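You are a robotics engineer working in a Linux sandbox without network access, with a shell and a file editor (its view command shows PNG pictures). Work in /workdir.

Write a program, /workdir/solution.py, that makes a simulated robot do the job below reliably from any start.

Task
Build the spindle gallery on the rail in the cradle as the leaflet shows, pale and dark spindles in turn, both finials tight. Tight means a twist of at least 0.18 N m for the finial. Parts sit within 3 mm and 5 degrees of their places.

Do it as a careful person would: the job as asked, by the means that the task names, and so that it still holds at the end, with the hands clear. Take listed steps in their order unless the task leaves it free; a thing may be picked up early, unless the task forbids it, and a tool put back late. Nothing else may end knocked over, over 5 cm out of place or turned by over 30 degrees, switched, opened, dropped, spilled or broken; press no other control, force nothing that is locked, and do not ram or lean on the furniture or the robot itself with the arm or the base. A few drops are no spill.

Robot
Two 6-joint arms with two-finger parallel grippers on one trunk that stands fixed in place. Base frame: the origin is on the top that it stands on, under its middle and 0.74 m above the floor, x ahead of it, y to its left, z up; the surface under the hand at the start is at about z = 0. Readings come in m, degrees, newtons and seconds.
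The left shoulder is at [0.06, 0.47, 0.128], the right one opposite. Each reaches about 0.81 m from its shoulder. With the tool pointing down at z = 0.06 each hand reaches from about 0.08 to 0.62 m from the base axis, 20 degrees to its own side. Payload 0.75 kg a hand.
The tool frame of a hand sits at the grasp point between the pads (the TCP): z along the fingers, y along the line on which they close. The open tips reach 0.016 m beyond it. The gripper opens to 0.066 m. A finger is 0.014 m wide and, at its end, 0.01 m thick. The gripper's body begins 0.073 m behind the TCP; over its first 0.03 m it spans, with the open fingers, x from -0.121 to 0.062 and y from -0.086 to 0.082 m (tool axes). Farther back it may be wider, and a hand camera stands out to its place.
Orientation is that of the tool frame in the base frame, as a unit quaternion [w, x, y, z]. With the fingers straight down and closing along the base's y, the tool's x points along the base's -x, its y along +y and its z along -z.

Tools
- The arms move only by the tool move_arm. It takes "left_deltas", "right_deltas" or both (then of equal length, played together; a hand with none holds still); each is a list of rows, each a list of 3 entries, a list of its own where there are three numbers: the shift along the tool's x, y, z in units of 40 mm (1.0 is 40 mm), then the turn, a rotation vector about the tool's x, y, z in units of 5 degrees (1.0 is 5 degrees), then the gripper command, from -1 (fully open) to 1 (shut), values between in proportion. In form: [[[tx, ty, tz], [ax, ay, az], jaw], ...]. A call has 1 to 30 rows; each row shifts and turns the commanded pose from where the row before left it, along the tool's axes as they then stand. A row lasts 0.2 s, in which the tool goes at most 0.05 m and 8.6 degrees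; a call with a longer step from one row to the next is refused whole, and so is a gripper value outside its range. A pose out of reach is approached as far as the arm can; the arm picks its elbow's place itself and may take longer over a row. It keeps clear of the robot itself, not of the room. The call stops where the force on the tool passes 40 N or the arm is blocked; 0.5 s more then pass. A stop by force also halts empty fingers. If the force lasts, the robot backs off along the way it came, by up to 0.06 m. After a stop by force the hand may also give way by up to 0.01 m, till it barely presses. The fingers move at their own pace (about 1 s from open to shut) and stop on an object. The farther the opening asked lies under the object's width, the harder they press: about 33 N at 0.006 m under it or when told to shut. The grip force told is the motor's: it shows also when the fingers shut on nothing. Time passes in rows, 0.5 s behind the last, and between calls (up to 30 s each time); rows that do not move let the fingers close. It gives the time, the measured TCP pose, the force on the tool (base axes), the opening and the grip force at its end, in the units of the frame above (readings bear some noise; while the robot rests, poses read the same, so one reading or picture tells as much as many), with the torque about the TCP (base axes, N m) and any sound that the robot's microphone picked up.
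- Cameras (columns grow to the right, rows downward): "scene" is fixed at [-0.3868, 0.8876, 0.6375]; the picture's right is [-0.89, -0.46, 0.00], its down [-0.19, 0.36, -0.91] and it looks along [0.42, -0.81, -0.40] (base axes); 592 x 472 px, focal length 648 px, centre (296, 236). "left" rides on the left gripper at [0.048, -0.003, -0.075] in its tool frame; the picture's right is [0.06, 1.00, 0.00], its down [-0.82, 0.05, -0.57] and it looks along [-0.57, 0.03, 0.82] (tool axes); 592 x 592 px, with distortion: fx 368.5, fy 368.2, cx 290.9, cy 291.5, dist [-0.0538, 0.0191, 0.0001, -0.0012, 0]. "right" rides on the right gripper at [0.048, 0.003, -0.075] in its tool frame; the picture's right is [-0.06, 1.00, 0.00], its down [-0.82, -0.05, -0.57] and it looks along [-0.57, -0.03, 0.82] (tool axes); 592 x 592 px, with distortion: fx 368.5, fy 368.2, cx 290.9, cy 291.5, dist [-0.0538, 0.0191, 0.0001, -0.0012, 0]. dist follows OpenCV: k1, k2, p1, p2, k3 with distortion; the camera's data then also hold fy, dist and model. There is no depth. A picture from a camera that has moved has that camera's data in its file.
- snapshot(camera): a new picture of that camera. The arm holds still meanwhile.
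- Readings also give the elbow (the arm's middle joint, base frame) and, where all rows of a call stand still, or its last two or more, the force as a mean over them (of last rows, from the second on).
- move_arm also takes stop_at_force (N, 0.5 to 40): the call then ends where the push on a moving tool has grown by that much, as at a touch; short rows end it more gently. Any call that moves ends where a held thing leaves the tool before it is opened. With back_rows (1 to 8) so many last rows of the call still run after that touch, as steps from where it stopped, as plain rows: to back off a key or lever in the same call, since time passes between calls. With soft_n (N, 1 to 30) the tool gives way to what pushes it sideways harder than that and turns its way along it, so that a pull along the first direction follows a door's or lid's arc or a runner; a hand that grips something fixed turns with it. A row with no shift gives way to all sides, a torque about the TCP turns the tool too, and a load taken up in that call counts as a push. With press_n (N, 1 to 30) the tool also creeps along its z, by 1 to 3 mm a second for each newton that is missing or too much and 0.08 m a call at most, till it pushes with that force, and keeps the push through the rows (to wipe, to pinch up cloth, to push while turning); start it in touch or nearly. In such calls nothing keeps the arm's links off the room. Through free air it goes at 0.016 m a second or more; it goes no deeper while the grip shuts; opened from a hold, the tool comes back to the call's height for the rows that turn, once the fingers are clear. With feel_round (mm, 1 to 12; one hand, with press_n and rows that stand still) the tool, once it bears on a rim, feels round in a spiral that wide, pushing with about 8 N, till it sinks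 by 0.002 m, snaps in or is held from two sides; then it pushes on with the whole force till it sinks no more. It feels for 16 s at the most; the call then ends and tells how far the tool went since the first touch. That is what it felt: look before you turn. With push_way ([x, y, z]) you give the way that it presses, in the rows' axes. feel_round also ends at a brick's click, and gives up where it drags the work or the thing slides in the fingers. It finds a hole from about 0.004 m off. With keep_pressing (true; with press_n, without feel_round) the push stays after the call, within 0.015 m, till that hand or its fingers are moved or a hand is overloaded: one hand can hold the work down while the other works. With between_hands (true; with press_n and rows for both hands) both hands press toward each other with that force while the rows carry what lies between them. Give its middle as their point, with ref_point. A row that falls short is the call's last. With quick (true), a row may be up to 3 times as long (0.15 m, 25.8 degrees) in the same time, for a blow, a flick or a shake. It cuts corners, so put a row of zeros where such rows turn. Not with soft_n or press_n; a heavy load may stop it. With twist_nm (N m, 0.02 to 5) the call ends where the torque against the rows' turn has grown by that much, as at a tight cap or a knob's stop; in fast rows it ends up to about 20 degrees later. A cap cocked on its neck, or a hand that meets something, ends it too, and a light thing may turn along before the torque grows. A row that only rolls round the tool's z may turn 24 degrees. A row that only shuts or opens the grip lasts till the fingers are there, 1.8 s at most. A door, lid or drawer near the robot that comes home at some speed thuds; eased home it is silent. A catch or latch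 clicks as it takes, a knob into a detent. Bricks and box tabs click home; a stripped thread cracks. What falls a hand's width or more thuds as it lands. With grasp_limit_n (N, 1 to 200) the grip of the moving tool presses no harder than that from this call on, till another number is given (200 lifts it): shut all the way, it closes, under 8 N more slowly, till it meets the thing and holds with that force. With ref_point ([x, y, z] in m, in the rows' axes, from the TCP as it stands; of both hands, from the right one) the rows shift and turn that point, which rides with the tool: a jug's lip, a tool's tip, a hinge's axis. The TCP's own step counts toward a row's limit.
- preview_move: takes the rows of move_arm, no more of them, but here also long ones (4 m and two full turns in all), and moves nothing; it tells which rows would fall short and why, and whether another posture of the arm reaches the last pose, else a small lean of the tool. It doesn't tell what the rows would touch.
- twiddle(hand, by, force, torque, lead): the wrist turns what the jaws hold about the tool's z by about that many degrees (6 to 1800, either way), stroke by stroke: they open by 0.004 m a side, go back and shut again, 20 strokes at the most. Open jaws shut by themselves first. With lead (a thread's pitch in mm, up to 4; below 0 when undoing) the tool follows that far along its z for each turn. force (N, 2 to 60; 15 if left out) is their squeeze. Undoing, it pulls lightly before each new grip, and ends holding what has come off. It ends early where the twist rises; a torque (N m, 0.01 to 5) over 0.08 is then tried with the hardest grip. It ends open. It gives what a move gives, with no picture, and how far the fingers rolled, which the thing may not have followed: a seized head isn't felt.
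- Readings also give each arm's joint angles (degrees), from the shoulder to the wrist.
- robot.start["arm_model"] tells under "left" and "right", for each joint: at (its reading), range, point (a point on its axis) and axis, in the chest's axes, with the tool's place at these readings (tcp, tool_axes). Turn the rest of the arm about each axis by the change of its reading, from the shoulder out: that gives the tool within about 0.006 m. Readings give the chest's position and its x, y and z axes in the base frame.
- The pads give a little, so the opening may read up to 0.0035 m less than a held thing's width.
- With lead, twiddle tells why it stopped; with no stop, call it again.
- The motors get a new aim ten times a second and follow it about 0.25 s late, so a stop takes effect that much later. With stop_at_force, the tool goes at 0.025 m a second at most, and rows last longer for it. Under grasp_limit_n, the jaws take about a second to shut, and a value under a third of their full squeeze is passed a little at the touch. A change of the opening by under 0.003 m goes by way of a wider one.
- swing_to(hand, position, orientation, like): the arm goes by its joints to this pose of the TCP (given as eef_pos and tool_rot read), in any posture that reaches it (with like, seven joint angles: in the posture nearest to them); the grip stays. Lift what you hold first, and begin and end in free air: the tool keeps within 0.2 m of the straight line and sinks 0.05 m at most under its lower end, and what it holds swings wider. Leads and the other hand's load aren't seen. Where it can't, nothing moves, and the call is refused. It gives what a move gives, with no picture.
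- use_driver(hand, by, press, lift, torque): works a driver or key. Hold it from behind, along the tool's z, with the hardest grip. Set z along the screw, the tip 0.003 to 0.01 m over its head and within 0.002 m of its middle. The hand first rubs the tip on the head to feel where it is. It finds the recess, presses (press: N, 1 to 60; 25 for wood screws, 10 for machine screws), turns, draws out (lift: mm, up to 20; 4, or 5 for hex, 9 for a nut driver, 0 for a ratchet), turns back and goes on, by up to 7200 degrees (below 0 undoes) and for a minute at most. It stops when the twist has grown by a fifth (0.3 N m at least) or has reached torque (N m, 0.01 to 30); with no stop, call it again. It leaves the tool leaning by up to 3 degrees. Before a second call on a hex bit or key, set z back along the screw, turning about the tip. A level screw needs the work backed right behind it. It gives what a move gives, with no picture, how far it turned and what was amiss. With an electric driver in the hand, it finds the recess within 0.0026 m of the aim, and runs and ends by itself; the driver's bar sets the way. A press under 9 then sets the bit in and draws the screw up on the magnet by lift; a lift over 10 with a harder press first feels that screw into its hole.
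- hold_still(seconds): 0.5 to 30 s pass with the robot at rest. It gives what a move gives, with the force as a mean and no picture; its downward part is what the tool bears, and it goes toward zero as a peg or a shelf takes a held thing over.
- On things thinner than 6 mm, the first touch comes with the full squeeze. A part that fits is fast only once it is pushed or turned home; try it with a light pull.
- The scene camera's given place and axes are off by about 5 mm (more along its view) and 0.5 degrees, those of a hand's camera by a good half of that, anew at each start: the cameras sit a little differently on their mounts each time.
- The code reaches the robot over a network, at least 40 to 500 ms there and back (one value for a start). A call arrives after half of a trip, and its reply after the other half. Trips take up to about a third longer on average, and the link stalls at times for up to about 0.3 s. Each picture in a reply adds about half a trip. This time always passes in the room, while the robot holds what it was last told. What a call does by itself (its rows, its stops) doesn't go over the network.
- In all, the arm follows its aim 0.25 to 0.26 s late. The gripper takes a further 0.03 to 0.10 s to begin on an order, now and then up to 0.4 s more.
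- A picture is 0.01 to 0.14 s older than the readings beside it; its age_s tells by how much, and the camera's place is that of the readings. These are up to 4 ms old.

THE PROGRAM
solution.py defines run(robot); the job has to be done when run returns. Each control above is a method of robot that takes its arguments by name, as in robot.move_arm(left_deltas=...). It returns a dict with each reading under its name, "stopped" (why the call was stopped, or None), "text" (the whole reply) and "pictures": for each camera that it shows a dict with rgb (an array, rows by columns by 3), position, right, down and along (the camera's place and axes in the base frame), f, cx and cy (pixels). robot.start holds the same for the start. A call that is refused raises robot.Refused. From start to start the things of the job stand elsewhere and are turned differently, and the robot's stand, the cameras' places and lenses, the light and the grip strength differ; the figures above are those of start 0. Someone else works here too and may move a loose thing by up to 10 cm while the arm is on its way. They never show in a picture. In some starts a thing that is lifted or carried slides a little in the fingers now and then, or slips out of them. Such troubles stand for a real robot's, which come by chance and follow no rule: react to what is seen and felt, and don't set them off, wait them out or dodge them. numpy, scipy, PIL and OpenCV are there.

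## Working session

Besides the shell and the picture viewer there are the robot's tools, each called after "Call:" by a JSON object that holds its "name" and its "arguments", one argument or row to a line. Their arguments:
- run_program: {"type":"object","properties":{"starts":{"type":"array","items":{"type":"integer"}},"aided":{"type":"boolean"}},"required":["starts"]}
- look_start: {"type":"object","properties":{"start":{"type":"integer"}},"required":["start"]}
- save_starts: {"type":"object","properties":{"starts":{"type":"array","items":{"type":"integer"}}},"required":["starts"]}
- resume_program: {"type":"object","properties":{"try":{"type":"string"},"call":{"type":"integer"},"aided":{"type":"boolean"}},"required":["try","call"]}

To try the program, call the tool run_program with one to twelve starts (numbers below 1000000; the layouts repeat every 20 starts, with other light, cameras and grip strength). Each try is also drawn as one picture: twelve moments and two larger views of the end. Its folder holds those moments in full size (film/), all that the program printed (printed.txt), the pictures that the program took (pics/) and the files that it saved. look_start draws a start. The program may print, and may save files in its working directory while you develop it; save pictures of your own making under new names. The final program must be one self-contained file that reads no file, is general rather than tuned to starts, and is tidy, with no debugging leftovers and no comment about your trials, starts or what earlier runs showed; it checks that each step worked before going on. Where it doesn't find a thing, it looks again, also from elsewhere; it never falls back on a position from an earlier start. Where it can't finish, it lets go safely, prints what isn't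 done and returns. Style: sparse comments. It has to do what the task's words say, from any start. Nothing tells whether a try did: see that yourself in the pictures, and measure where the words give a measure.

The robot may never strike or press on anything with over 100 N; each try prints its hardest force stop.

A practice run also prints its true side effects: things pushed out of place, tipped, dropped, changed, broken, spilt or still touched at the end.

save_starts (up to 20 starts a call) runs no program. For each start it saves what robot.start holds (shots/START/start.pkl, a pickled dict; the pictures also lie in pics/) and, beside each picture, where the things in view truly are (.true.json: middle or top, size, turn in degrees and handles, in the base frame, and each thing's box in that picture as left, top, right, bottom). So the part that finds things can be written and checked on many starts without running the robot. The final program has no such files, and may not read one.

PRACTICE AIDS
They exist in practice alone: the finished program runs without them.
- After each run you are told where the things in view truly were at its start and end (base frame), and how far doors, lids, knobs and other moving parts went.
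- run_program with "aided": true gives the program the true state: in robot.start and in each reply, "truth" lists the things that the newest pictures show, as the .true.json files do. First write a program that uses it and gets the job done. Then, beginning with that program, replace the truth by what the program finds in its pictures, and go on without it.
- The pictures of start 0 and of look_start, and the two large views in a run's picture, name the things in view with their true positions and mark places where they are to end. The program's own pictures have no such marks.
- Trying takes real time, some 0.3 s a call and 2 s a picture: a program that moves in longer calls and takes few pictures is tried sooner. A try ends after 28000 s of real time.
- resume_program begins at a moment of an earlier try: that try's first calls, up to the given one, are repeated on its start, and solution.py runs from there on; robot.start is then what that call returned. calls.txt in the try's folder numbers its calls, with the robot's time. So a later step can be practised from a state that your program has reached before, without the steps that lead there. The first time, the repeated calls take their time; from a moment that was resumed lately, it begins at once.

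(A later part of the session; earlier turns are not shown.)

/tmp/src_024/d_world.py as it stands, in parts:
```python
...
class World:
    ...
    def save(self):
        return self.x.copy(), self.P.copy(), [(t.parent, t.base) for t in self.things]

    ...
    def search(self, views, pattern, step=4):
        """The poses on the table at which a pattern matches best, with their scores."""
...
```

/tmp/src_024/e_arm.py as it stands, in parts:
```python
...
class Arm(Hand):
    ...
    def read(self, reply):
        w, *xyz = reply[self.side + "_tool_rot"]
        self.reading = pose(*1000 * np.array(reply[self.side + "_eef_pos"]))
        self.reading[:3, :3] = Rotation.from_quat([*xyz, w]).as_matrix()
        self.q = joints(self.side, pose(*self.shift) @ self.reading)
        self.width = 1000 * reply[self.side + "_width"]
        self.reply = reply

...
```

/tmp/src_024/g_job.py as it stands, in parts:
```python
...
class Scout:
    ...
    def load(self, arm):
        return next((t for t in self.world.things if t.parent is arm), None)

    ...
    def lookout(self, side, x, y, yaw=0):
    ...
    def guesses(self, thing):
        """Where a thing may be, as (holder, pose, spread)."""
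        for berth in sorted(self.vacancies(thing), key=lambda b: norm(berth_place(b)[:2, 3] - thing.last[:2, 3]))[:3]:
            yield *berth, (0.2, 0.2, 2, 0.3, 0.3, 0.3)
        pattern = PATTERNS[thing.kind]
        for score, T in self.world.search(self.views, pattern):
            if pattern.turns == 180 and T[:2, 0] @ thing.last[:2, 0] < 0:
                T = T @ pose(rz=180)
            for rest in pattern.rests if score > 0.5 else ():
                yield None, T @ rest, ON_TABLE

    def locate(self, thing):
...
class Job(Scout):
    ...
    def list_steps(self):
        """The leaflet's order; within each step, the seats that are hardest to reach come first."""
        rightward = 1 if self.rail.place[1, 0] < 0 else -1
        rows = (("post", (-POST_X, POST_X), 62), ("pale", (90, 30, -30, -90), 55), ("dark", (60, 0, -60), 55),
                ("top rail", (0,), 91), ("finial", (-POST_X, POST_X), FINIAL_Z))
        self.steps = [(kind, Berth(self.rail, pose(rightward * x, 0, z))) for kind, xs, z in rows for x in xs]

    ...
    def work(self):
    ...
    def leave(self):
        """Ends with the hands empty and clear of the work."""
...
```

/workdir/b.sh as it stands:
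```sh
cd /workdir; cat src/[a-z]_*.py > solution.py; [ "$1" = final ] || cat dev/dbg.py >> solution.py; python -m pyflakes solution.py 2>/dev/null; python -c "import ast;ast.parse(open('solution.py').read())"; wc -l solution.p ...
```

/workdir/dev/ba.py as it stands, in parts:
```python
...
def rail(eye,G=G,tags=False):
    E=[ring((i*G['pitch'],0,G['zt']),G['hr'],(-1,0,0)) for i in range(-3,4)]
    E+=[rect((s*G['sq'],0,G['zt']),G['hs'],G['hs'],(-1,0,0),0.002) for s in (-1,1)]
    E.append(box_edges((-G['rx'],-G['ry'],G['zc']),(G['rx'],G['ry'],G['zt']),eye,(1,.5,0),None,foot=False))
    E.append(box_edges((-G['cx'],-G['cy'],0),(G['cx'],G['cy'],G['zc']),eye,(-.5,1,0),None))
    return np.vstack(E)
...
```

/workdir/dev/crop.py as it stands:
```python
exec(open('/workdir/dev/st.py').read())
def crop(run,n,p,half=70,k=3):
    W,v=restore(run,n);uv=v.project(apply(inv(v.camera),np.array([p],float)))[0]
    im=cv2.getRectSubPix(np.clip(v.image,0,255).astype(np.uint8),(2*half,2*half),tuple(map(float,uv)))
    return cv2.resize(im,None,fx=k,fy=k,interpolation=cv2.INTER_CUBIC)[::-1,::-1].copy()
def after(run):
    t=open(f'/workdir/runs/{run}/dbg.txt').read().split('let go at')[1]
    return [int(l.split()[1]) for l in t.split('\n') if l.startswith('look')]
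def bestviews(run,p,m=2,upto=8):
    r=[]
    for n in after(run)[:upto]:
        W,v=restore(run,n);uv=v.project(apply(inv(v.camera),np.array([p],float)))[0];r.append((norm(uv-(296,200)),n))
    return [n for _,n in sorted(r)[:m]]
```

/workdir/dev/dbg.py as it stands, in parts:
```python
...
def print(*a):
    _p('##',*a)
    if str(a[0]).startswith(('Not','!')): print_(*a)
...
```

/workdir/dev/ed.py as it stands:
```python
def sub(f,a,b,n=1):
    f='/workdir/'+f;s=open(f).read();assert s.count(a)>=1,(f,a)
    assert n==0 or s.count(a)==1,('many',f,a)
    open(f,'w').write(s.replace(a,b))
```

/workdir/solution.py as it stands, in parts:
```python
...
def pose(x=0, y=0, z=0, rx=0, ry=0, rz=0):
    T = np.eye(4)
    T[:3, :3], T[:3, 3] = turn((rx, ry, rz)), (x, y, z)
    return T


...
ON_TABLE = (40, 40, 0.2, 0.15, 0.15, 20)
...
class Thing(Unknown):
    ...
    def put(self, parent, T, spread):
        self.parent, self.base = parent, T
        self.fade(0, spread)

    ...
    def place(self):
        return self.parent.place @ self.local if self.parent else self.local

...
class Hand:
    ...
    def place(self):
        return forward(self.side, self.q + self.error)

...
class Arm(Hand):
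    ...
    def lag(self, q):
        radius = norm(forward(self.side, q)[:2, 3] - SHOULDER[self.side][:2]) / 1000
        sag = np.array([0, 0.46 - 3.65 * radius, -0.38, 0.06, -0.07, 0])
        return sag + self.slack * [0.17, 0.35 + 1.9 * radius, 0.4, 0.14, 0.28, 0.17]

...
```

View /workdir/runs/024_start132/film.png

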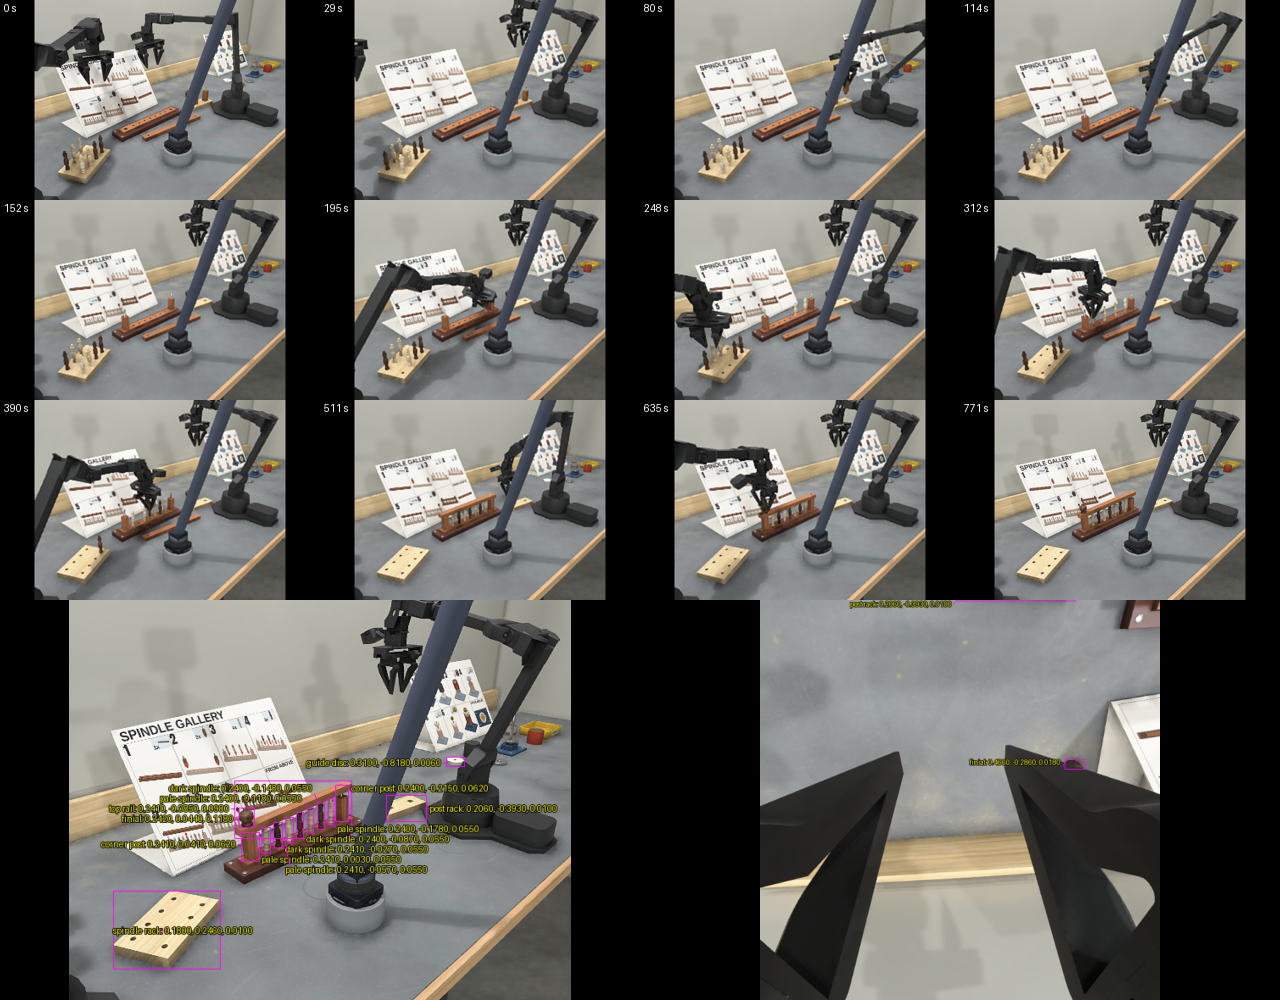

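```bash
cd /workdir; awk '/## finial left 0.1/{f=1} f' runs/024_start132/dbg.txt | grep -v "   fit\|^look" | sed -n 12,200p | cut -c1-200 | grep -v "send l [0-9]*  ->" | head -90; grep "^locate" runs/024_start132/dbg.txt runs/022_start112/dbg.txt
```

```text
##   hover [[0.8, 0.7, 22.0]]
##   hover [[-0.1, 0.1, 15.7]]
   send l 16 {'stop_at_force': 14} -> [234.1  39.3 129.8] F [-0.8, 2.5, -2.6] w 26.6 stopped in row 16 (left hand): the force on the tool changed by as much as was asked; the commanded pose now lies o
##   pushed [[0.4, 0.2, 4.1]] False
   roll 124 {'twist_nm': 0.08, 'grasp_limit_n': 15, 'press_n': 5} q5 148.9 T [-0.06, -0.03, 0.04] F [-1.0, -0.2, 2.9] w 26.9 
   roll -300 {} q5 -149.0 T [0.01, -0.04, 0.04] F [1.1, -3.2, -0.1] w 40.6 
##   finial at 4.59 hand off [  2.8  -2.7 -25.2   0.7   1.2  -0. ]
##   finial at 4.46 hand off [ 0.7 -1.3 -0.9  0.2  0.3 -0. ]
   send l 1 {'grasp_limit_n': 15} -> [235.1  38.5 132.4] F [0.0, -0.4, 6.0] w 26.3 
   roll 299 {'twist_nm': 0.08, 'grasp_limit_n': 15, 'sink': 0.8} q5 148.8 T [-0.21, -0.07, 0.01] F [-0.3, 1.9, 0.5] w 26.3 
   roll -299 {} q5 -149.2 T [0.01, -0.01, -0.03] F [0.8, -1.6, -0.9] w 39.5 
##   finial at 3.72 hand off [  0.1   0.2 -23.7   0.3   0.4  -0. ]
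##   finial at 3.56 hand off [ 0.8 -0.4 -0.7 -0.1 -0.  -0. ]
   send l 1 {'grasp_limit_n': 15} -> [234.7  38.8 132.6] F [0.7, -1.1, 6.0] w 26.9 
   roll 300 {'twist_nm': 0.08, 'grasp_limit_n': 15, 'sink': 0.8} q5 149.1 T [0.04, 0.01, 0.0] F [1.1, -1.2, 4.2] w 26.9 
   roll -300 {} q5 -149.3 T [0.07, 0.05, 0.01] F [2.8, -6.4, 0.2] w 39.9 
##   finial at 2.96 hand off [  0.3   0.  -22.1   0.3   0.4  -0. ]
##   finial at 2.84 hand off [ 0.   0.2  0.9  0.1  0.1 -0. ]
   send l 1 {'grasp_limit_n': 15} -> [234.2  40.1 128.9] F [-1.5, 4.3, -0.7] w 26.9 
   roll 299 {'twist_nm': 0.08, 'grasp_limit_n': 15, 'sink': 0.8} q5 149.4 T [-0.03, 0.03, 0.04] F [0.1, -0.4, 2.6] w 26.9 
   roll -300 {} q5 -149.3 T [0.1, 0.06, 0.01] F [0.3, -1.0, -0.4] w 39.7 
##   finial at 2.1 hand off [ -0.4   0.1 -23.5   0.2   0.2  -0. ]
##   finial at 2.06 hand off [ 0.  -0.4  1.8  0.2 -0.1  0. ]
   send l 1 {'grasp_limit_n': 15} -> [233.9  39.6 128.7] F [0.8, -0.1, 5.6] w 26.9 
   roll 300 {'twist_nm': 0.08, 'grasp_limit_n': 15, 'sink': 0.8} q5 149.3 T [-0.12, -0.1, 0.0] F [-0.2, 2.0, 0.9] w 26.9 
   roll -300 {} q5 -149.3 T [-0.01, 0.0, -0.01] F [2.1, -3.0, -0.8] w 39.9 
##   finial at 1.5 hand off [  0.1   0.1 -22.5   0.    0.3  -0. ]
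##   finial at 1.35 hand off [ 0.9  0.5  0.3  0.   0.1 -0. ]
   send l 1 {'grasp_limit_n': 15} -> [233.4  40.3 127.8] F [-1.0, 4.1, 0.3] w 26.7 
   roll 300 {'twist_nm': 0.08, 'grasp_limit_n': 15, 'sink': 0.8} q5 148.8 T [0.09, 0.0, -0.01] F [0.9, -2.9, 6.5] w 26.7 
   roll -300 {} q5 -149.8 T [-0.09, -0.05, -0.01] F [0.1, -1.0, -1.9] w 39.7 
##   finial at 0.66 hand off [  0.4   0.  -23.7   0.3   0.4  -0. ]
##   finial at 0.52 hand off [ 0.5  0.1  0.2 -0.  -0.1 -0. ]
   send l 1 {'grasp_limit_n': 15} -> [234.3  40.1 126.7] F [-0.4, 2.1, 2.4] w 26.8 
   roll 300 {'twist_nm': 0.08, 'grasp_limit_n': 15, 'sink': 0.8} q5 149.5 T [-0.09, -0.01, 0.04] F [-1.2, -1.4, 1.3] w 26.8 
   roll -300 {} q5 -149.3 T [0.09, 0.05, -0.02] F [1.2, -3.9, -0.1] w 40.1 
##   finial at -0.2 hand off [  0.1  -0.3 -23.4   0.2   0.6  -0. ]
##   finial at -0.29 hand off [-0.5 -0.1  1.5  0.   0.1 -0. ]
   send l 1 {'grasp_limit_n': 15} -> [234.4  41.4 126.3] F [-1.4, 1.0, 2.8] w 26.8 
   roll 300 {'twist_nm': 0.08, 'grasp_limit_n': 15, 'sink': 0.8} q5 109.2 T [0.08, 0.01, -0.08] F [-1.5, 0.6, -1.0] w 26.7 stopped in row 13 (left hand): the torque grew by the amount asked; the comma
   roll -258 {} q5 -149.6 T [0.14, 0.07, 0.02] F [0.8, -3.8, -1.1] w 39.7 
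##   finial at -0.53 hand off [  6.    4.2 -29.5   2.4   1.5  -0. ]
##   finial at -0.81 hand off [ 2.2 -2.4 -8.7  0.8  0.9 -0. ]
##   finial at -0.83 hand off [ 0.2  0.3  0.9 -0.1 -0.2 -0. ]
   send l 1 {'grasp_limit_n': 200} -> [233.6  40.2 126.9] F [-0.2, -0.1, 5.5] w 26.6 
   roll 49 {'step': 5, 'twist_nm': 0.25} q5 -122.9 T [-0.03, -0.1, -0.03] F [-1.6, 1.0, -0.2] w 26.6 stopped in row 7 (left hand): the torque grew by the amount asked; the commanded pose is now the me
##   tight [-0.03, -0.1, -0.03] -122.9 stopped in row 7 (left hand): the torque grew by the amount asked; the commanded pose is now the measured one
   press [ 0.3 -0.6 -0.3] F [-1.1, 3.7, 2.2] None 
##   confirm finial 0.9558823529411765 [-1.5  0.1 -6.2  0.   0.1 -0. ]
## ! Trouble: there is no way to bring the finial to its seat
## ! Trouble: there is no way to bring the finial to its seat
## ! Trouble: there is no way to bring the finial to its seat
## ! Trouble: there is no way to bring the finial to its seat
## ! Trouble: there is no way to bring the finial to its seat
## ! Trouble: there is no way to bring the finial to its seat
## ! Trouble: there is no way to bring the finial to its seat
## Not done: finial
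runs/024_start132/dbg.txt:locate rail True [237.7 -93.7  -0. ] 87.5
runs/024_start132/dbg.txt:locate leaflet True [337.5 -45.    0. ] -84.0
runs/024_start132/dbg.txt:locate post rack True [ 201.6 -391.5   -0. ] 82.6
runs/024_start132/dbg.txt:locate spindle rack True [177.1 243.7  -0. ] -61.1
runs/024_start132/dbg.txt:locate top rail True [ 139.1 -132.6    8. ] 83.9
runs/024_start132/dbg.txt:locate finial True [ 325.4 -441.6   18. ] -7.2
runs/024_start132/dbg.txt:locate finial True [ 464.8 -288.8   14. ] 159.7
runs/022_start112/dbg.txt:locate rail True [223.7 -86.1  -0. ] -93.2
runs/022_start112/dbg.txt:locate leaflet True [340.  -47.5   0. ] -84.0
runs/022_start112/dbg.txt:locate post rack True [ 201.  -391.9   -0. ] 81.8
runs/022_start112/dbg.txt:locate spindle rack True [184.9 245.1  -0. ] -61.8
runs/022_start112/dbg.txt:locate top rail True [ 141.5 -134.2    8. ] 83.2
runs/022_start112/dbg.txt:locate finial True [ 325.1 -444.4   18. ] -0.5
runs/022_start112/dbg.txt:locate finial True [ 462.7 -290.9   18. ] 11.1
```

```bash
cd /workdir; awk '/## finial left 0.1/{f=1} f' runs/024_start132/dbg.txt | awk '/finial at 0.66/{f=1} f' | cut -c1-210 | head -75; ls runs/024_start132/film; tail -40 runs/024_start132/calls.txt | cut -c1-150 | head -30
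```

```text
##   finial at 0.66 hand off [  0.4   0.  -23.7   0.3   0.4  -0. ]
   send l 3  -> [234.1  39.4 130.1] F [-0.2, -0.8, 3.2] w 39.7 
look 150 left t 649.8 at [234.1  39.7 129.7] w 39.7
   fit 150 rail  0.95 [0.95 0.92] 287 step [ 0.02  0.08  0.11 -0.01  0.01 -0.03] sd [0.28 0.15 0.35 0.05 0.13 0.07]
   fit 150 finial  0.93 [0.93 0.95] 82 step [-0.12  0.08 -0.19 -0.    0.02 -0.  ] sd [0.12 0.05 0.2  0.15 0.18 0.13]
##   finial at 0.52 hand off [ 0.5  0.1  0.2 -0.  -0.1 -0. ]
   send l 1 {'grasp_limit_n': 15} -> [234.3  40.1 126.7] F [-0.4, 2.1, 2.4] w 26.8 
   roll 300 {'twist_nm': 0.08, 'grasp_limit_n': 15, 'sink': 0.8} q5 149.5 T [-0.09, -0.01, 0.04] F [-1.2, -1.4, 1.3] w 26.8 
   send l 1  -> [235.5  39.7 125.6] F [0.3, -0.6, 0.9] w 40.1 
   send l 3  -> [234.6  41.3 148.8] F [1.5, -3.4, -1.8] w 40.1 
   roll -300 {} q5 -149.3 T [0.09, 0.05, -0.02] F [1.2, -3.9, -0.1] w 40.1 
look 151 left t 662.8 at [234.5  39.9 152.3] w 40.1
   fit 151 rail  0.98 [0.98 0.94] 259 step [-0.56 -0.    0.02 -0.03  0.05  0.01] sd [0.29 0.17 0.42 0.06 0.13 0.08]
   fit 151 finial  0.94 [0.94 0.96] 72 step [-0.24 -0.07 -0.89 -0.01  0.05  0.  ] sd [0.14 0.06 0.29 0.15 0.17 0.13]
##   finial at -0.2 hand off [  0.1  -0.3 -23.4   0.2   0.6  -0. ]
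   send l 3  -> [234.2  40.6 128. ] F [0.0, -1.4, 2.5] w 40.1 
look 152 left t 665.0 at [234.   40.9 127.9] w 40.1
   fit 152 rail  0.96 [0.96 0.95] 285 step [ 0.19  0.42  0.26  0.01 -0.03 -0.02] sd [0.27 0.15 0.34 0.05 0.13 0.07]
   fit 152 finial  0.95 [0.95 0.96] 81 step [-0.05 -0.03 -0.06 -0.01  0.02 -0.  ] sd [0.12 0.05 0.19 0.15 0.17 0.13]
##   finial at -0.29 hand off [-0.5 -0.1  1.5  0.   0.1 -0. ]
   send l 1 {'grasp_limit_n': 15} -> [234.4  41.4 126.3] F [-1.4, 1.0, 2.8] w 26.8 
   roll 300 {'twist_nm': 0.08, 'grasp_limit_n': 15, 'sink': 0.8} q5 109.2 T [0.08, 0.01, -0.08] F [-1.5, 0.6, -1.0] w 26.7 stopped in row 13 (left hand): the torque grew by the amount asked; the commanded pose 
   send l 1  -> [235.3  40.7 125.4] F [0.8, -2.7, 1.1] w 39.7 
   send l 3  -> [234.6  39.8 156.4] F [0.1, 0.2, -3.1] w 39.7 
   roll -258 {} q5 -149.6 T [0.14, 0.07, 0.02] F [0.8, -3.8, -1.1] w 39.7 
look 153 left t 677.0 at [233.9  37.5 159.7] w 39.7
   fit 153 rail  0.43 [0.61 0.33] 262 step [-0.28 -0.5   1.38 -0.14  0.09  0.06] sd [0.4  0.18 0.57 0.07 0.14 0.08]
   fit 153 rail  0.87 [0.94 0.77] 264 step [ 2.05 -0.87  2.11  1.56  0.2   0.36] sd [0.58 0.21 0.71 0.07 0.3  0.11]
   fit 153 finial  0.87 [0.87 0.92] 70 step [-0.22  0.21 -0.47 -0.02 -0.06 -0.03] sd [0.2  0.08 0.38 0.16 0.3  0.16]
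##   finial at -0.53 hand off [  6.    4.2 -29.5   2.4   1.5  -0. ]
   send l 4  -> [235.9  38.5 136.6] F [0.6, -1.0, 2.2] w 39.7 
look 154 left t 680.6 at [235.9  38.5 136.5] w 39.7
   fit 154 rail  0.95 [0.95 0.88] 276 step [ 0.14  1.4  -0.55  0.07  0.1  -0.23] sd [0.5  0.17 0.58 0.05 0.28 0.09]
   fit 154 finial  0.97 [0.97 1.  ] 76 step [-0.24  0.09 -0.51 -0.02 -0.13 -0.01] sd [0.16 0.06 0.26 0.15 0.28 0.14]
##   finial at -0.81 hand off [ 2.2 -2.4 -8.7  0.8  0.9 -0. ]
   send l 1  -> [234.1  41.4 136.9] F [-2.8, 5.4, -1.9] w 39.7 
   send l 2  -> [234.   40.3 128.1] F [0.3, -1.0, 1.2] w 39.7 
look 155 left t 683.5 at [233.6  40.5 127.6] w 39.7
   fit 155 rail  0.94 [0.94 0.85] 282 step [-0.14  0.54  0.23 -0.02  0.16 -0.08] sd [0.44 0.15 0.51 0.05 0.24 0.07]
   fit 155 finial  0.94 [0.94 0.97] 81 step [-0.11 -0.07 -0.08 -0.01 -0.14 -0.  ] sd [0.14 0.05 0.2  0.14 0.25 0.13]
##   finial at -0.83 hand off [ 0.2  0.3  0.9 -0.1 -0.2 -0. ]
   send l 1 {'grasp_limit_n': 200} -> [233.6  40.2 126.9] F [-0.2, -0.1, 5.5] w 26.6 
   roll 49 {'step': 5, 'twist_nm': 0.25} q5 -122.9 T [-0.03, -0.1, -0.03] F [-1.6, 1.0, -0.2] w 26.6 stopped in row 7 (left hand): the torque grew by the amount asked; the commanded pose is now the mea
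##   tight [-0.03, -0.1, -0.03] -122.9 stopped in row 7 (left hand): the torque grew by the amount asked; the commanded pose is now the measured one
   press [ 0.3 -0.6 -0.3] F [-1.1, 3.7, 2.2] None 
   send l 1  -> [235.   39.7 126.5] F [-0.2, 1.6, 0.0] w 47.6 
   send l 4  -> [235.9  40.1 178.5] F [0.2, -0.6, -3.9] w 47.6 
look 156 left t 693.7 at [235.6  41.  178.4] w 47.6
   fit 156 rail  0.8 [0.8  0.79] 344 step [ 1.47 -1.78  0.58 -0.15 -0.07  0.1 ] sd [0.46 0.25 0.68 0.07 0.21 0.13]
   fit 156 finial  0.96 [0.96 0.96] 68 step [-0.34  0.07 -0.69  0.05 -0.01  0.01] sd [0.18 0.11 0.49 0.25 0.34 0.2 ]
##   confirm finial 0.9558823529411765 [-1.5  0.1 -6.2  0.   0.1 -0. ]
## ! Trouble: there is no way to bring the finial to its seat
   send l 1  -> [234.2  39.5 180.7] F [1.7, -3.7, -0.1] w 57.5 
   send l 2  -> [234.5  41.1 202.7] F [-0.6, 0.9, -2.4] w 57.5 
   send l 17  -> [200.4  30.6 303.5] F [-1.4, 3.2, -1.9] w 57.5 
   send l 1  -> [200.3  29.8 301.7] F [1.4, -3.2, 3.1] w 65.7 
look 157 left t 708.0 at [200.2  30.9 302.2] w 65.7
   fit 157 rail  0.73 [0.73 0.67] 718 step [ 4.15 -4.11  2.4  -0.04 -0.07  0.87] sd [0.32 0.23 1.   0.14 0.13 0.08]
## ! Trouble: there is no way to bring the finial to its seat
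   send l 1  -> [198.3  27.6 298.7] F [0.5, -0.3, 1.5] w 65.7 
   send l 2  -> [194.9  37.9 312.2] F [3.5, -9.1, 5.8] w 65.7 
   send l 2  -> [201.8  31.8 299.6] F [-1.8, 2.4, -0.9] w 65.7 
look 158 left t 718.5 at [201.7  31.5 298.9] w 65.7
   fit 158 rail  0.77 [0.77 0.72] 699 step [-0.02 -0.26  0.09  0.04  0.08  0.01] sd [0.29 0.19 0.82 0.12 0.12 0.07]
## ! Trouble: there is no way to bring the finial to its seat
   send l 1  -> [202.1  31.2 297.7] F [-0.9, 1.7, 0.5] w 65.7 
   send l 1  -> [200.2  39.  312. ] F [0.4, -0.2, -2.3] w 65.7 
   send l 3  -> [201.5  32.  301.1] F [1.4, -1.5, 3.1] w 65.7 
look 159 left t 727.4 at [201.5  31.5 300.5] w 65.7
   fit 159 rail  0.75 [0.75 0.71] 701 step [-0.09  0.08  0.    0.04  0.06 -0.01] sd [0.3  0.18 0.72 0.11 0.12 0.06]
## ! Trouble: there is no way to bring the finial to its seat
   send l 1  -> [201.1  30.9 298.3] F [-0.2, 0.2, 1.0] w 65.7 
   send l 1  -> [197.7  38.5 312. ] F [-0.2, -1.0, -3.2] w 65.7 
   send l 3  -> [201.   30.8 297.8] F [-3.0, 4.9, -3.1] w 65.7 
look 160 left t 737.0 at [200.8  30.4 298.6] w 65.7
00_0s.png
01_29s.png
02_80s.png
03_114s.png
04_152s.png
05_195s.png
06_248s.png
07_312s.png
08_390s.png
09_511s.png
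10_635s.png
11_771s.png
436 674.0 s move_arm
437 677.0 s move_arm
438 677.2 s snapshot
439 680.6 s move_arm
440 680.9 s snapshot
441 682.4 s move_arm
442 683.5 s move_arm
443 683.7 s snapshot
444 685.5 s move_arm
445 688.6 s move_arm
446 690.9 s move_arm
447 692.2 s move_arm
448 693.7 s move_arm
449 693.9 s snapshot
450 701.3 s move_arm
451 702.4 s move_arm
452 707.0 s move_arm
453 708.0 s move_arm
454 708.2 s snapshot
455 716.3 s move_arm
456 717.4 s move_arm
457 718.5 s move_arm
458 718.7 s snapshot
459 725.1 s move_arm
460 726.0 s move_arm
461 727.4 s move_arm
462 727.6 s snapshot
463 734.6 s move_arm
464 735.6 s move_arm
465 737.0 s move_arm
```

```bash
cd /workdir; python - <<'EOF'
from PIL import Image
import glob
d='runs/024_start132/'
ims=[Image.open(d+'film/%s.png'%n).convert('RGB').crop((140,170,420,310)).resize((700,350),Image.LANCZOS) for n in ('09_511s','10_635s','11_771s')]
v=[Image.open(d+'v%d.jpg'%n).resize((350,350)) for n in (151,152,153,155,156,157)]
M=Image.new('RGB',(1400,1050))
for i,m in enumerate(ims): M.paste(m,(0,i*350))
for i,m in enumerate(v): M.paste(m,(700+i%2*350,i//2*350))
M.save('/tmp/m.png')
EOF
```

```text
(no output)
```

View /tmp/m.png

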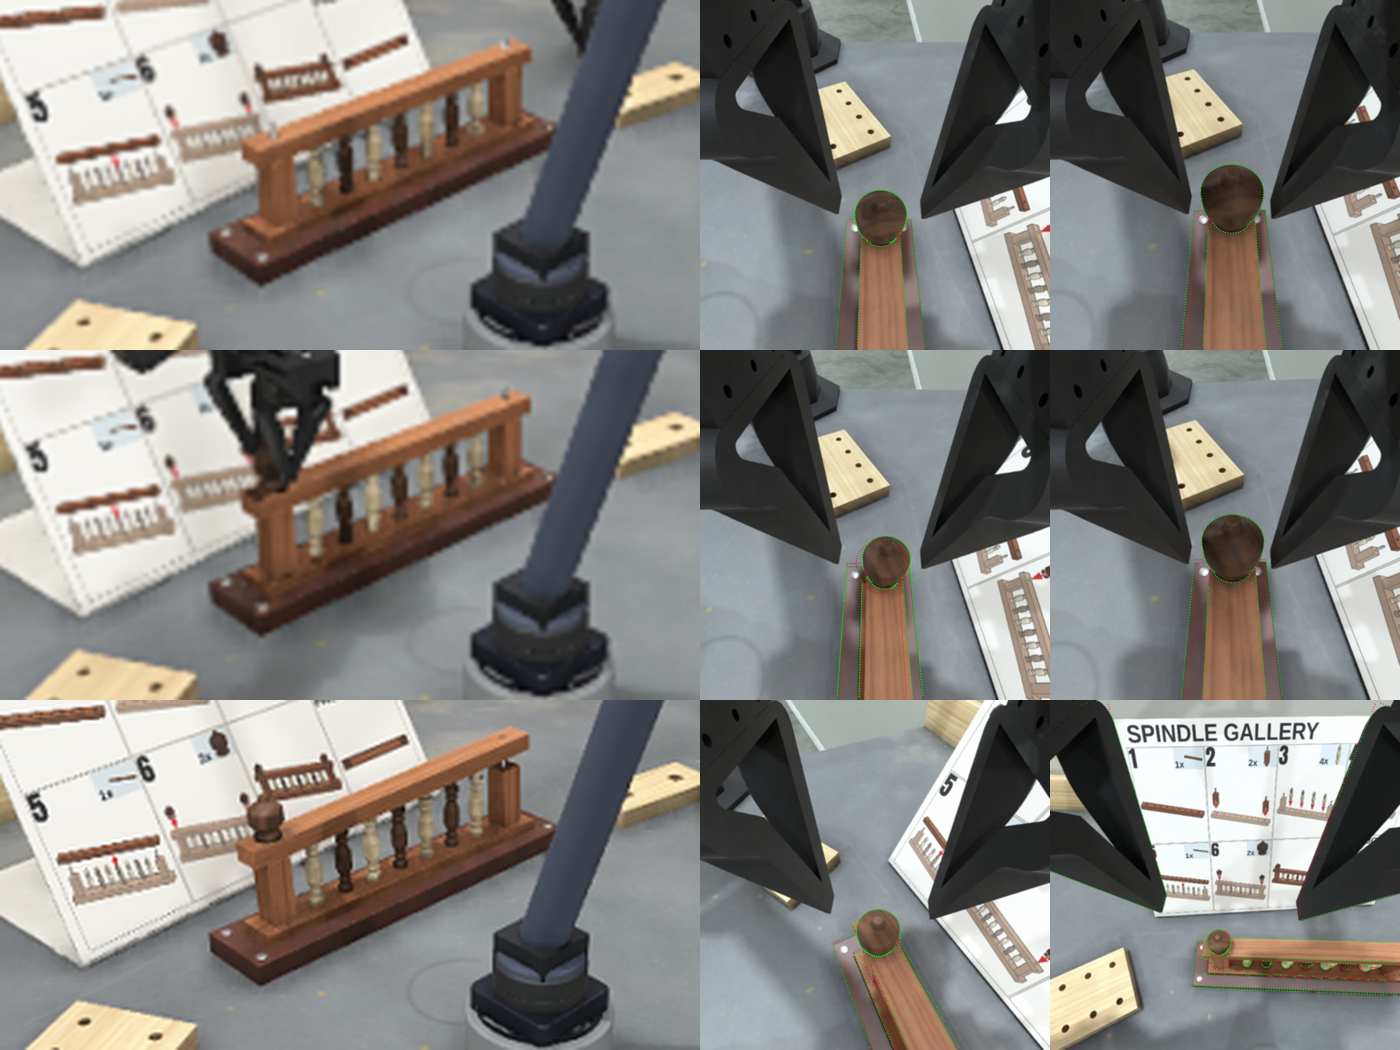

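```bash
cd /workdir; grep -h "guess finial" runs/024_start132/dbg.txt | cut -c1-120; echo; grep "^locate finial True" runs/0*/dbg.txt | grep " 14\. *\]\| 14\.[0-9]\]" | cut -c1-100; echo; for f in runs/0*/dbg.txt; do grep -q FAULT $f || grep -H "Trouble" $f; done | sed 's/runs\///; s/\/dbg.txt:## ! Trouble://' | cut -c1-130 | uniq -c | head -70; cat dev/odd.py | head -40
```

```text
##   guess finial [ 325. -442.   18.   -0.   -0.   -7.] [0.   0.98]
##   guess finial [ 460. -286.   18.    0.   -0.    6.] [0.   0.82]
##   guess finial [ 464. -288.   14.    9.   90.   -9.] [0.   0.61]
##   guess finial [ 470. -284.   14.  -17.   89.   17.] [0.   0.38 0.73]
##   guess finial [ 459. -282.   14.  -98.   45.   98.] [0.   0.4  0.78]
##   guess finial [ 459. -283.   14.  -98.   45.   98.] [0.   0.78]
##   guess finial [ 463. -285.   14.  123.    9. -123.] [0.   0.52 0.62]
##   guess finial [ 460. -290.   14.  101.   42. -101.] [0.  0.6 0.6]
##   guess finial [ 460. -290.   14.   69.   69.  -69.] [0.   0.57 0.35]
##   guess finial [ 465. -289.   14.   29.   87.  -29.] [0.   0.53 0.84]

runs/017_start105/dbg.txt:locate finial True [ 269.8 -121.3   14. ] 3.3
runs/017_start109/dbg.txt:locate finial True [124.4  37.6  14. ] 166.0
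runs/017_start110/dbg.txt:locate finial True [164.4   6.9  14. ] -100.4
runs/022_start120/dbg.txt:locate finial True [ 184.7 -275.1   14. ] -148.8
runs/024_start132/dbg.txt:locate finial True [ 464.8 -288.8   14. ] 159.7

      1 013_start40 the spindle rack is not where it was
      8 013_start40 the pale does not go into its seat
      1 013_start42 stopped in row 19 (left hand): the force on the tool passed its limit at 40 N (the readings are from after the stop) (
      1 013_start42 stopped in row 7 (left hand): the held thing left the tool; the commanded pose is now the measured one
      1 013_start42 the spindle rack is not where it was
      1 013_start42 stopped in row 11 (left hand): the arm was blocked (hand on something outside); the commanded pose is now the measured
      1 013_start42 stopped in row 9 (left hand): the arm was blocked (hand on something outside); the commanded pose is now the measured 
      1 013_start42 the spindle rack is nowhere to be seen
      1 013_start42 stopped in row 2 (left hand): the force on the tool passed its limit at 47 N (the readings are from after the stop); t
      2 013_start42 there is no way to bring the pale to its seat
      1 013_start43 the finial is not where it was
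      9 013_start46 the fingers missed the pale
      3 013_start47 the post does not go into its seat
      1 013_start47 the post has slipped out
      3 013_start47 the post does not go into its seat
      1 013_start47 the post has slipped out
      1 013_start47 there is no way to bring the post to its seat
      1 013_start54 stopped in row 1 (right hand): the force on the tool passed its limit at 56 N (the readings are from after the stop); 
      1 016_start50 the finial is not where it was
      9 016_start51 the rail is not where it was expected
      1 016_start60 the rail is not where it was expected
      3 016_start66 the rail is not where it was expected
      6 016_start66 there is no place to leave the finial
      1 016_start67 stopped in row 7 (left hand): the held thing left the tool; the commanded pose is now the measured one
      1 016_start74 the finial is not where it was
      7 018_start112 the finial is not where it was
      1 018_start114 the right hand fell short
      6 018_start114 there is no way to bring the post to its seat
      7 018_start116 the rail is not where it was expected
      1 022_start114 the hand does not get to the post
      1 022_start114 the right hand fell short
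      2 022_start114 the hand does not get to the post
      1 022_start120 the top rail does not go over the spindles
      1 022_start120 the rail is not where it was expected
      1 022_start120 the finial is not on its stud
      5 022_start120 there is no way to bring the finial to its seat
      1 022_start125 the finial is not where it was
      1 022_start128 the finial is not where it was
      7 024_start132 there is no way to bring the finial to its seat
exec(open('/workdir/dev/crop.py').read())
def oddities(self, view):
    bodies = self.bodies(view)[0]
    labels, kernel = view.paint(bodies)[0], np.ones((7, 7), np.uint8)
    plain = np.array([True] + [colour in ("rack", "rail", "cradle") for colour, _ in bodies])
    clear = plain[labels] & (cv2.dilate(labels, kernel) == cv2.erode(labels, kernel))
    tone = np.log(view.image + 10)
    grain = abs(tone - cv2.GaussianBlur(tone, (0, 0), 2)).mean(-1) * clear
    grain = cv2.GaussianBlur(grain, (0, 0), 3) / (cv2.GaussianBlur(clear.astype(np.float32), (0, 0), 3) + 1e-3)
    for label in np.unique(labels[clear]):
        here = clear & (labels == label)
        tone[here] -= np.median(tone[here], 0)
        grain[here] -= np.median(grain[here])
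    return norm(contrast(cv2.GaussianBlur(tone,(0,0),1.2)), axis=-1), grain, clear
if __name__=='__main__':
    ims=[]
    for s,p in ((104,(268,124,56)),(106,(93,225,26)),(101,(233,-140,57))):
        run=f'017_start{s}';n=bestviews(run,p)[0];W,v=restore(run,n)
        c,g,clear=oddities(W,v)
        f=lambda a:np.where(clear[...,None],np.clip(a*255,0,255)[...,None],(0,0,120)).astype(np.uint8)[::-1,::-1].copy()
        ims+=[canvas(v,1)[::-1,::-1].copy(),f(c/0.3),f(g/0.02)]
    mont(ims,'/tmp/a.png',3,False,0.7)
```

```bash
cd /workdir; cat > dev/s2.py <<'EOF'
import sys,re,glob
for r in sys.argv[1:]:
  for d in sorted(glob.glob(f'runs/{r}_*')):
    t=open(d+'/dbg.txt').read();out=[]
    for seg in re.split(r'(?=## finial (?:left|right))',t)[1:]:
        if 'tight' not in seg: continue
        h=[float(x) for x in re.findall(r'finial at (-?[\d.]+)',seg)]
        p=re.findall(r'##   (?:pushed|pressed) \[\[.*?, (-?[\d.]+)\]\] ?(\w*)',seg)
        out.append(f"{seg[10:11]} p{[a+b[:1] for a,b in p]} first {h[0]} last {h[-1]}")
    print(d[5:],' | '.join(out))
EOF
python dev/s2.py 018 022 024
```

```text
018_start112 l p['4.7F'] first 4.78 last -0.79
018_start113 l p['4.0F'] first 4.76 last -0.72 | r p['3.4T'] first 3.47 last -0.89
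018_start114 
018_start115 l p['4.0F'] first 4.66 last -0.88 | r p['3.4F'] first 4.71 last -1.38
018_start116 
018_start117 l p['4.2F'] first 4.8 last -0.66 | r p['3.9F'] first 5.49 last -1.17
018_start118 l p['3.8F'] first 4.71 last -1.31 | r p['3.7F'] first 4.75 last -1.84
018_start119 l p['4.9F'] first 4.72 last -0.75 | r p['4.0F'] first 5.02 last -1.49
018_start126 l p['4.3F'] first 4.98 last -0.3 | r p['3.6F'] first 4.64 last -1.23
018_start131 r p['9.1F', '8.6', '4.4T'] first 4.77 last 0.06 | r p['3.8F'] first 4.93 last -0.52
022_start112 l p['4.4F'] first 4.62 last -1.34 | r p['3.6F'] first 4.34 last -1.21
022_start114 l p['4.4F'] first 4.69 last -1.37 | r p['3.5F'] first 4.83 last -0.93
022_start116 l p['4.4F'] first 4.55 last -1.26 | r p['3.3F'] first 4.18 last -1.54
022_start120 l p['4.7F'] first 4.03 last -1.61
022_start121 l p['4.8F'] first 4.6 last -1.38 | r p['3.2F'] first 4.24 last -1.31
022_start123 l p['6.7F'] first 4.27 last -1.86 | r p['3.5F'] first 4.03 last -1.91
022_start124 l p['4.7F'] first 3.81 last -1.22 | r p['8.0F', '3.5'] first 5.3 last -1.43
022_start125 l p['5.4F'] first 3.88 last -1.49 | r p['3.0F'] first 4.27 last -2.44
022_start127 l p['4.5F'] first 4.63 last 0.11 | r p['4.0F'] first 4.58 last -1.51
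022_start128 l p['4.5F'] first 4.59 last -0.86 | r p['2.4F'] first 4.22 last -1.91
022_start129 l p['4.7F'] first 4.71 last 0.28 | r p['2.8F'] first 4.51 last -1.23
022_start130 l p['6.2F'] first 3.71 last -2.13 | r p['7.3F', '3.6'] first 4.83 last -2.2
024_start122 l p['6.8F'] first 4.59 last -0.3 | r p['2.9F'] first 4.33 last -2.63
024_start132 l p['4.1F'] first 4.59 last -0.83
024_start133 l p['4.1F'] first 4.72 last -2.03 | r p['2.4F'] first 4.62 last -2.21
024_start134 l p['4.9F'] first 4.06 last -1.75 | r p['3.9F'] first 5.0 last -0.23
024_start135 l p['4.7F'] first 4.54 last -1.15 | r p['4.0F'] first 6.11 last 0.95
024_start136 l p['4.4F'] first 4.55 last -1.12 | r p['3.8F'] first 4.37 last -2.19
024_start137 l p['4.0F'] first 4.43 last -1.34 | r p['3.4F'] first 4.37 last -1.77
024_start138 l p['4.4F'] first 4.39 last -1.01 | r p['3.3F'] first 5.16 last -1.87
024_start139 l p['4.5F'] first 4.67 last 0.24 | r p['3.6F'] first 4.65 last -1.4
024_start140 l p['4.0F'] first 4.5 last -1.39 | r p['3.8F'] first 4.6 last -1.5
024_start146 l p['4.0F'] first 4.12 last -1.46 | r p['3.4F'] first 4.61 last -1.16
024_start151 r p['3.2T'] first 4.53 last -1.44 | r p['2.6F'] first 4.37 last -1.32
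```

```bash
cd /workdir; grep -v "   fit" runs/016_start67/dbg.txt | grep -B9 -A26 "left the tool" | cut -c1-170 | head -60; echo; grep -h "shifted.*held" runs/01[3-8]*/printed.txt runs/02[24]*/printed.txt | awk '{print}' | python -c "
import sys,re,numpy as np
for l in sys.stdin:
    v=np.array(re.search(r'\[(.*)\]',l)[1].split(),float)
    if np.abs(v[:3]).max()>4.5 or np.abs(v[3:]).max()>8: print(l.strip())
"
```

```text
look 117 left t 387.9 at [384.6  58.6  55.8] w 41.5
   send l 2  -> [381.3  55.8  32.6] F [0.4, -1.7, 2.3] w 41.5 
look 118 left t 389.2 at [381.7  55.5  32.5] w 41.5
   send l 1  -> [384.   58.2  20.2] F [1.2, -2.4, 2.1] w 41.5 
look 119 left t 390.3 at [384.5  58.4  20.1] w 41.5
   send l 1 {'grasp_limit_n': 200} -> [383.9  58.9  18.1] F [-1.7, 0.5, 4.6] w 23.0 
   send l 3  -> [384.   59.9  35.5] F [-1.2, 1.3, -3.7] w 23.0 
   send l 3  -> [382.9  61.6  70.6] F [-1.4, 1.5, -3.9] w 23.0 
look 120 left t 394.1 at [382.9  61.3  70.8] w 23.0
## ! Trouble: stopped in row 7 (left hand): the held thing left the tool; the commanded pose is now the measured one
   send l 1  -> [369.3  58.8 153.9] F [-1.6, 1.2, -0.4] w 10.1 
   send l 4  -> [370.6  58.4 205.8] F [-7.5, 9.4, -5.5] w 10.1 
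   send l 21  -> [263.6 122.8 307.4] F [4.6, -7.2, 5.9] w 10.1 
   send l 1  -> [263.7 122.4 307. ] F [-0.8, 1.6, -1.1] w 65.5 
look 121 left t 406.8 at [264.2 121.8 307.2] w 65.5
   send l 3  -> [278.2 158.5 299. ] F [3.5, -7.1, 4.8] w 65.5 
look 122 left t 408.8 at [278.5 158.6 298.9] w 65.5
locate top rail True [383.4  63.5   8. ] -93.3
## top rail left 3.7 lean 0 [ 0.  0. 91.]
   send l 22  -> [386.2  85.2 142.2] F [2.0, -1.9, 2.1] w 65.5 
   send l 1  -> [385.6  85.6 137.4] F [-4.6, 6.2, -1.8] w 41.9 
look 123 left t 417.0 at [385.3  86.3 137.1] w 41.9
   send l 7  -> [381.5  80.9  53.9] F [1.6, -1.4, 2.8] w 41.9 
look 124 left t 419.3 at [381.2  80.5  53.9] w 41.9
   send l 2  -> [386.2  85.1  32.8] F [1.4, -2.1, 2.3] w 41.9 
look 125 left t 420.6 at [386.   85.2  32.8] w 41.9
   send l 1  -> [383.7  84.3  21.1] F [2.2, -1.0, 2.6] w 41.9 
look 126 left t 421.7 at [383.6  84.3  21. ] w 41.9
   send l 1 {'grasp_limit_n': 200} -> [383.2  84.5  19.8] F [3.1, -3.2, 9.3] w 22.8 
   send l 3  -> [381.9  86.   37.3] F [-1.2, 0.9, -4.4] w 22.8 
   send l 3  -> [381.1  86.8  72.3] F [-0.7, 0.9, -3.6] w 22.8 
look 127 left t 425.5 at [381.2  86.8  72.8] w 22.8
   send l 9  -> [292.2  35.5 151.1] F [-3.7, 9.0, -4.1] w 22.8 
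look 128 left t 428.3 at [292.   34.8 150.7] w 22.8
   send l 3  -> [327.   35.2 146.6] F [-5.0, 9.0, -4.0] w 22.8 
look 129 left t 430.1 at [327.1  35.1 146.8] w 22.8

! shifted 49 pale held 0.22 [  0.   0.   0.  -0. -20.   0.]
! shifted 15 post held 0.86 [  2.1  -0.1 -10.2   0.2   2.2   0. ]
! shifted 140 post held 0.54 [ -2.7  -0.5 -14.3   0.1   0.9   0.1]
! shifted 133 top rail held 0.75 [ 0.   0.1 -9.1  0.   2.4  0.2]
! shifted 54 pale held 0.46 [-11.7  -0.6   6.1  -0.5  -9.3   0. ]
! shifted 55 pale held 0.67 [ 8.5  0.4 -6.1  0.6  5.4 -0. ]
! shifted 173 pale held 0.7 [-2.  -0.1  6.6  0.3  3.1 -0. ]
! shifted 180 finial held 0.68 [-1.8 -0.3  6.2 -0.7  4.7  0. ]
! shifted 15 post held 0.84 [-0.4 -0.1 -8.2 -0.1  4.1 -0.1]
! shifted 40 finial held 0.65 [-6.9  1.8  8.1 -0.4 -9.7  0.1]
! shifted 14 post held 0.93 [  0.8  -0.1 -10.6  -0.4   0.5  -0.1]
! shifted 36 pale held 0.51 [ -2.   -0.3   0.7   1.5 -17.4   0.2]
! shifted 37 pale held 0.78 [ 2.3  0.3 -2.  -1.1 17.7 -0. ]
! shifted 14 post held 0.91 [  1.    0.1 -17.1   0.3   0.1  -0.3]
```

```bash
cd /workdir; cat > /tmp/p3.py <<'EOF'
exec(open('/workdir/dev/ed.py').read())
sub('src/g_job.py','''            for rest in pattern.rests if score > 0.5 else ():
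                yield None, T @ rest, ON_TABLE
''','''            for rest in pattern.rests[:None if self.near else 1] if score > 0.5 else ():
                yield None, T @ rest, ON_TABLE
''')
EOF
cat > dev/resume.py <<'EOF'

# ---- practice only: goes on from a saved state of the map
def revive(robot,run,n,tight=()):
    job=Job(robot);W=job.world
    x,P,things,q,width,side=pickle.load(open(f'/workdir/runs/{run}/st{n:03d}.pkl','rb'))
    for t,(k,p,b) in zip(W.things,things):
        t.kind=k;t.parent=job.arms[p] if isinstance(p,str) else None if p is None else W.things[p];t.base=b
    W.x,W.P=x,P
    job.spindles=[s for s in job.spindles if s.kind!='spindle' and (s.base is not None or 0)]
    job.list_steps();job.busy=job.arms[side]
    for a in job.arms.values(): a.last_seen=a.q;a.jaw=1. if job.load(a) else float(1-2*a.width/66);a.command=a.q+a.lag(a.q)
    for i in tight: job.tight.add(job.finials[i])
    _N[0]=500
    return job
EOF
cat > /tmp/r1.py <<'EOF'
def _run(robot):
    job=revive(robot,'024_start132',156,[0])
    job.finials[0].put(job.rail,job.steps[-2][1].local,(.3,.3,1,.2,.2,.1))
    f=job.finials[1];f.put(None,pose(*f.place[:2,3],18),ON_TABLE)
    x,y=job.rail.place[:2,3]
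    job.lookout('left',x-60,y+40)
    job.lookout('left',x-110,y+20)
    job.work();job.leave()
EOF
sh b.sh; cat dev/resume.py /tmp/r1.py >> solution.py
```

```text
1636 solution.py
```

Call:
{"name": "resume_program", "arguments": {
  "try": "024_start132",
  "call": 449
}}

```text
start 132: the program ran to its end; ended at 942 s after 126 calls; force stops 0; side effects: none; picture: runs/025_start132/film.png
truly, at the start (base frame, m): top rail middle [0.143, -0.133, 0.008], turned -96.0 degrees; pale spindle middle [0.129, 0.277, 0.047], turned -61.0 degrees; dark spindle middle [0.164, 0.214, 0.047], turned -61.0 degrees; pale spindle middle [0.146, 0.245, 0.047], turned -61.0 degrees; dark spindle middle [0.181, 0.182, 0.047], turned -61.0 degrees; pale spindle middle [0.213, 0.241, 0.047], turned -61.0 degrees; dark spindle middle [0.178, 0.304, 0.047], turned -61.0 degrees; pale spindle middle [0.195, 0.272, 0.047], turned -61.0 degrees; corner post middle [0.211, -0.357, 0.054], turned -97.0 degrees; corner post middle [0.202, -0.427, 0.054], turned -97.0 degrees; finial middle [0.329, -0.442, 0.018], turned -61.0 degrees; finial middle [0.466, -0.286, 0.018], turned 124.0 degrees; leaflet middle [0.437, -0.03, 0.133], turned -84.0 degrees; bottom rail middle [0.24, -0.088, 0.018], turned -90.0 degrees; spindle rack middle [0.18, 0.243, 0.01], turned -61.0 degrees; post rack middle [0.206, -0.392, 0.01], turned -97.0 degrees
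truly, at the end (base frame, m): top rail middle [0.24, -0.087, 0.091], turned -90.0 degrees; pale spindle middle [0.24, -0.178, 0.055], turned -90.0 degrees; dark spindle middle [0.24, -0.088, 0.055], turned -90.0 degrees; pale spindle middle [0.24, -0.118, 0.055], turned -90.0 degrees; dark spindle middle [0.24, -0.028, 0.055], turned -64.0 degrees; pale spindle middle [0.24, 0.002, 0.055], turned -91.0 degrees; dark spindle middle [0.24, -0.148, 0.055], turned -104.0 degrees; pale spindle middle [0.24, -0.058, 0.055], turned -88.0 degrees; corner post middle [0.24, -0.216, 0.062], turned -2.0 degrees; corner post middle [0.24, 0.04, 0.062], turned 0.0 degrees; finial middle [0.301, -0.019, 0.014], turned 159.0 degrees; finial middle [0.24, -0.216, 0.117], turned -16.0 degrees; post rack middle [0.206, -0.393, 0.01], turned -97.0 degrees; spindle rack middle [0.181, 0.247, 0.01], turned -61.0 degrees
real 786 cpu 45 looks 537
```

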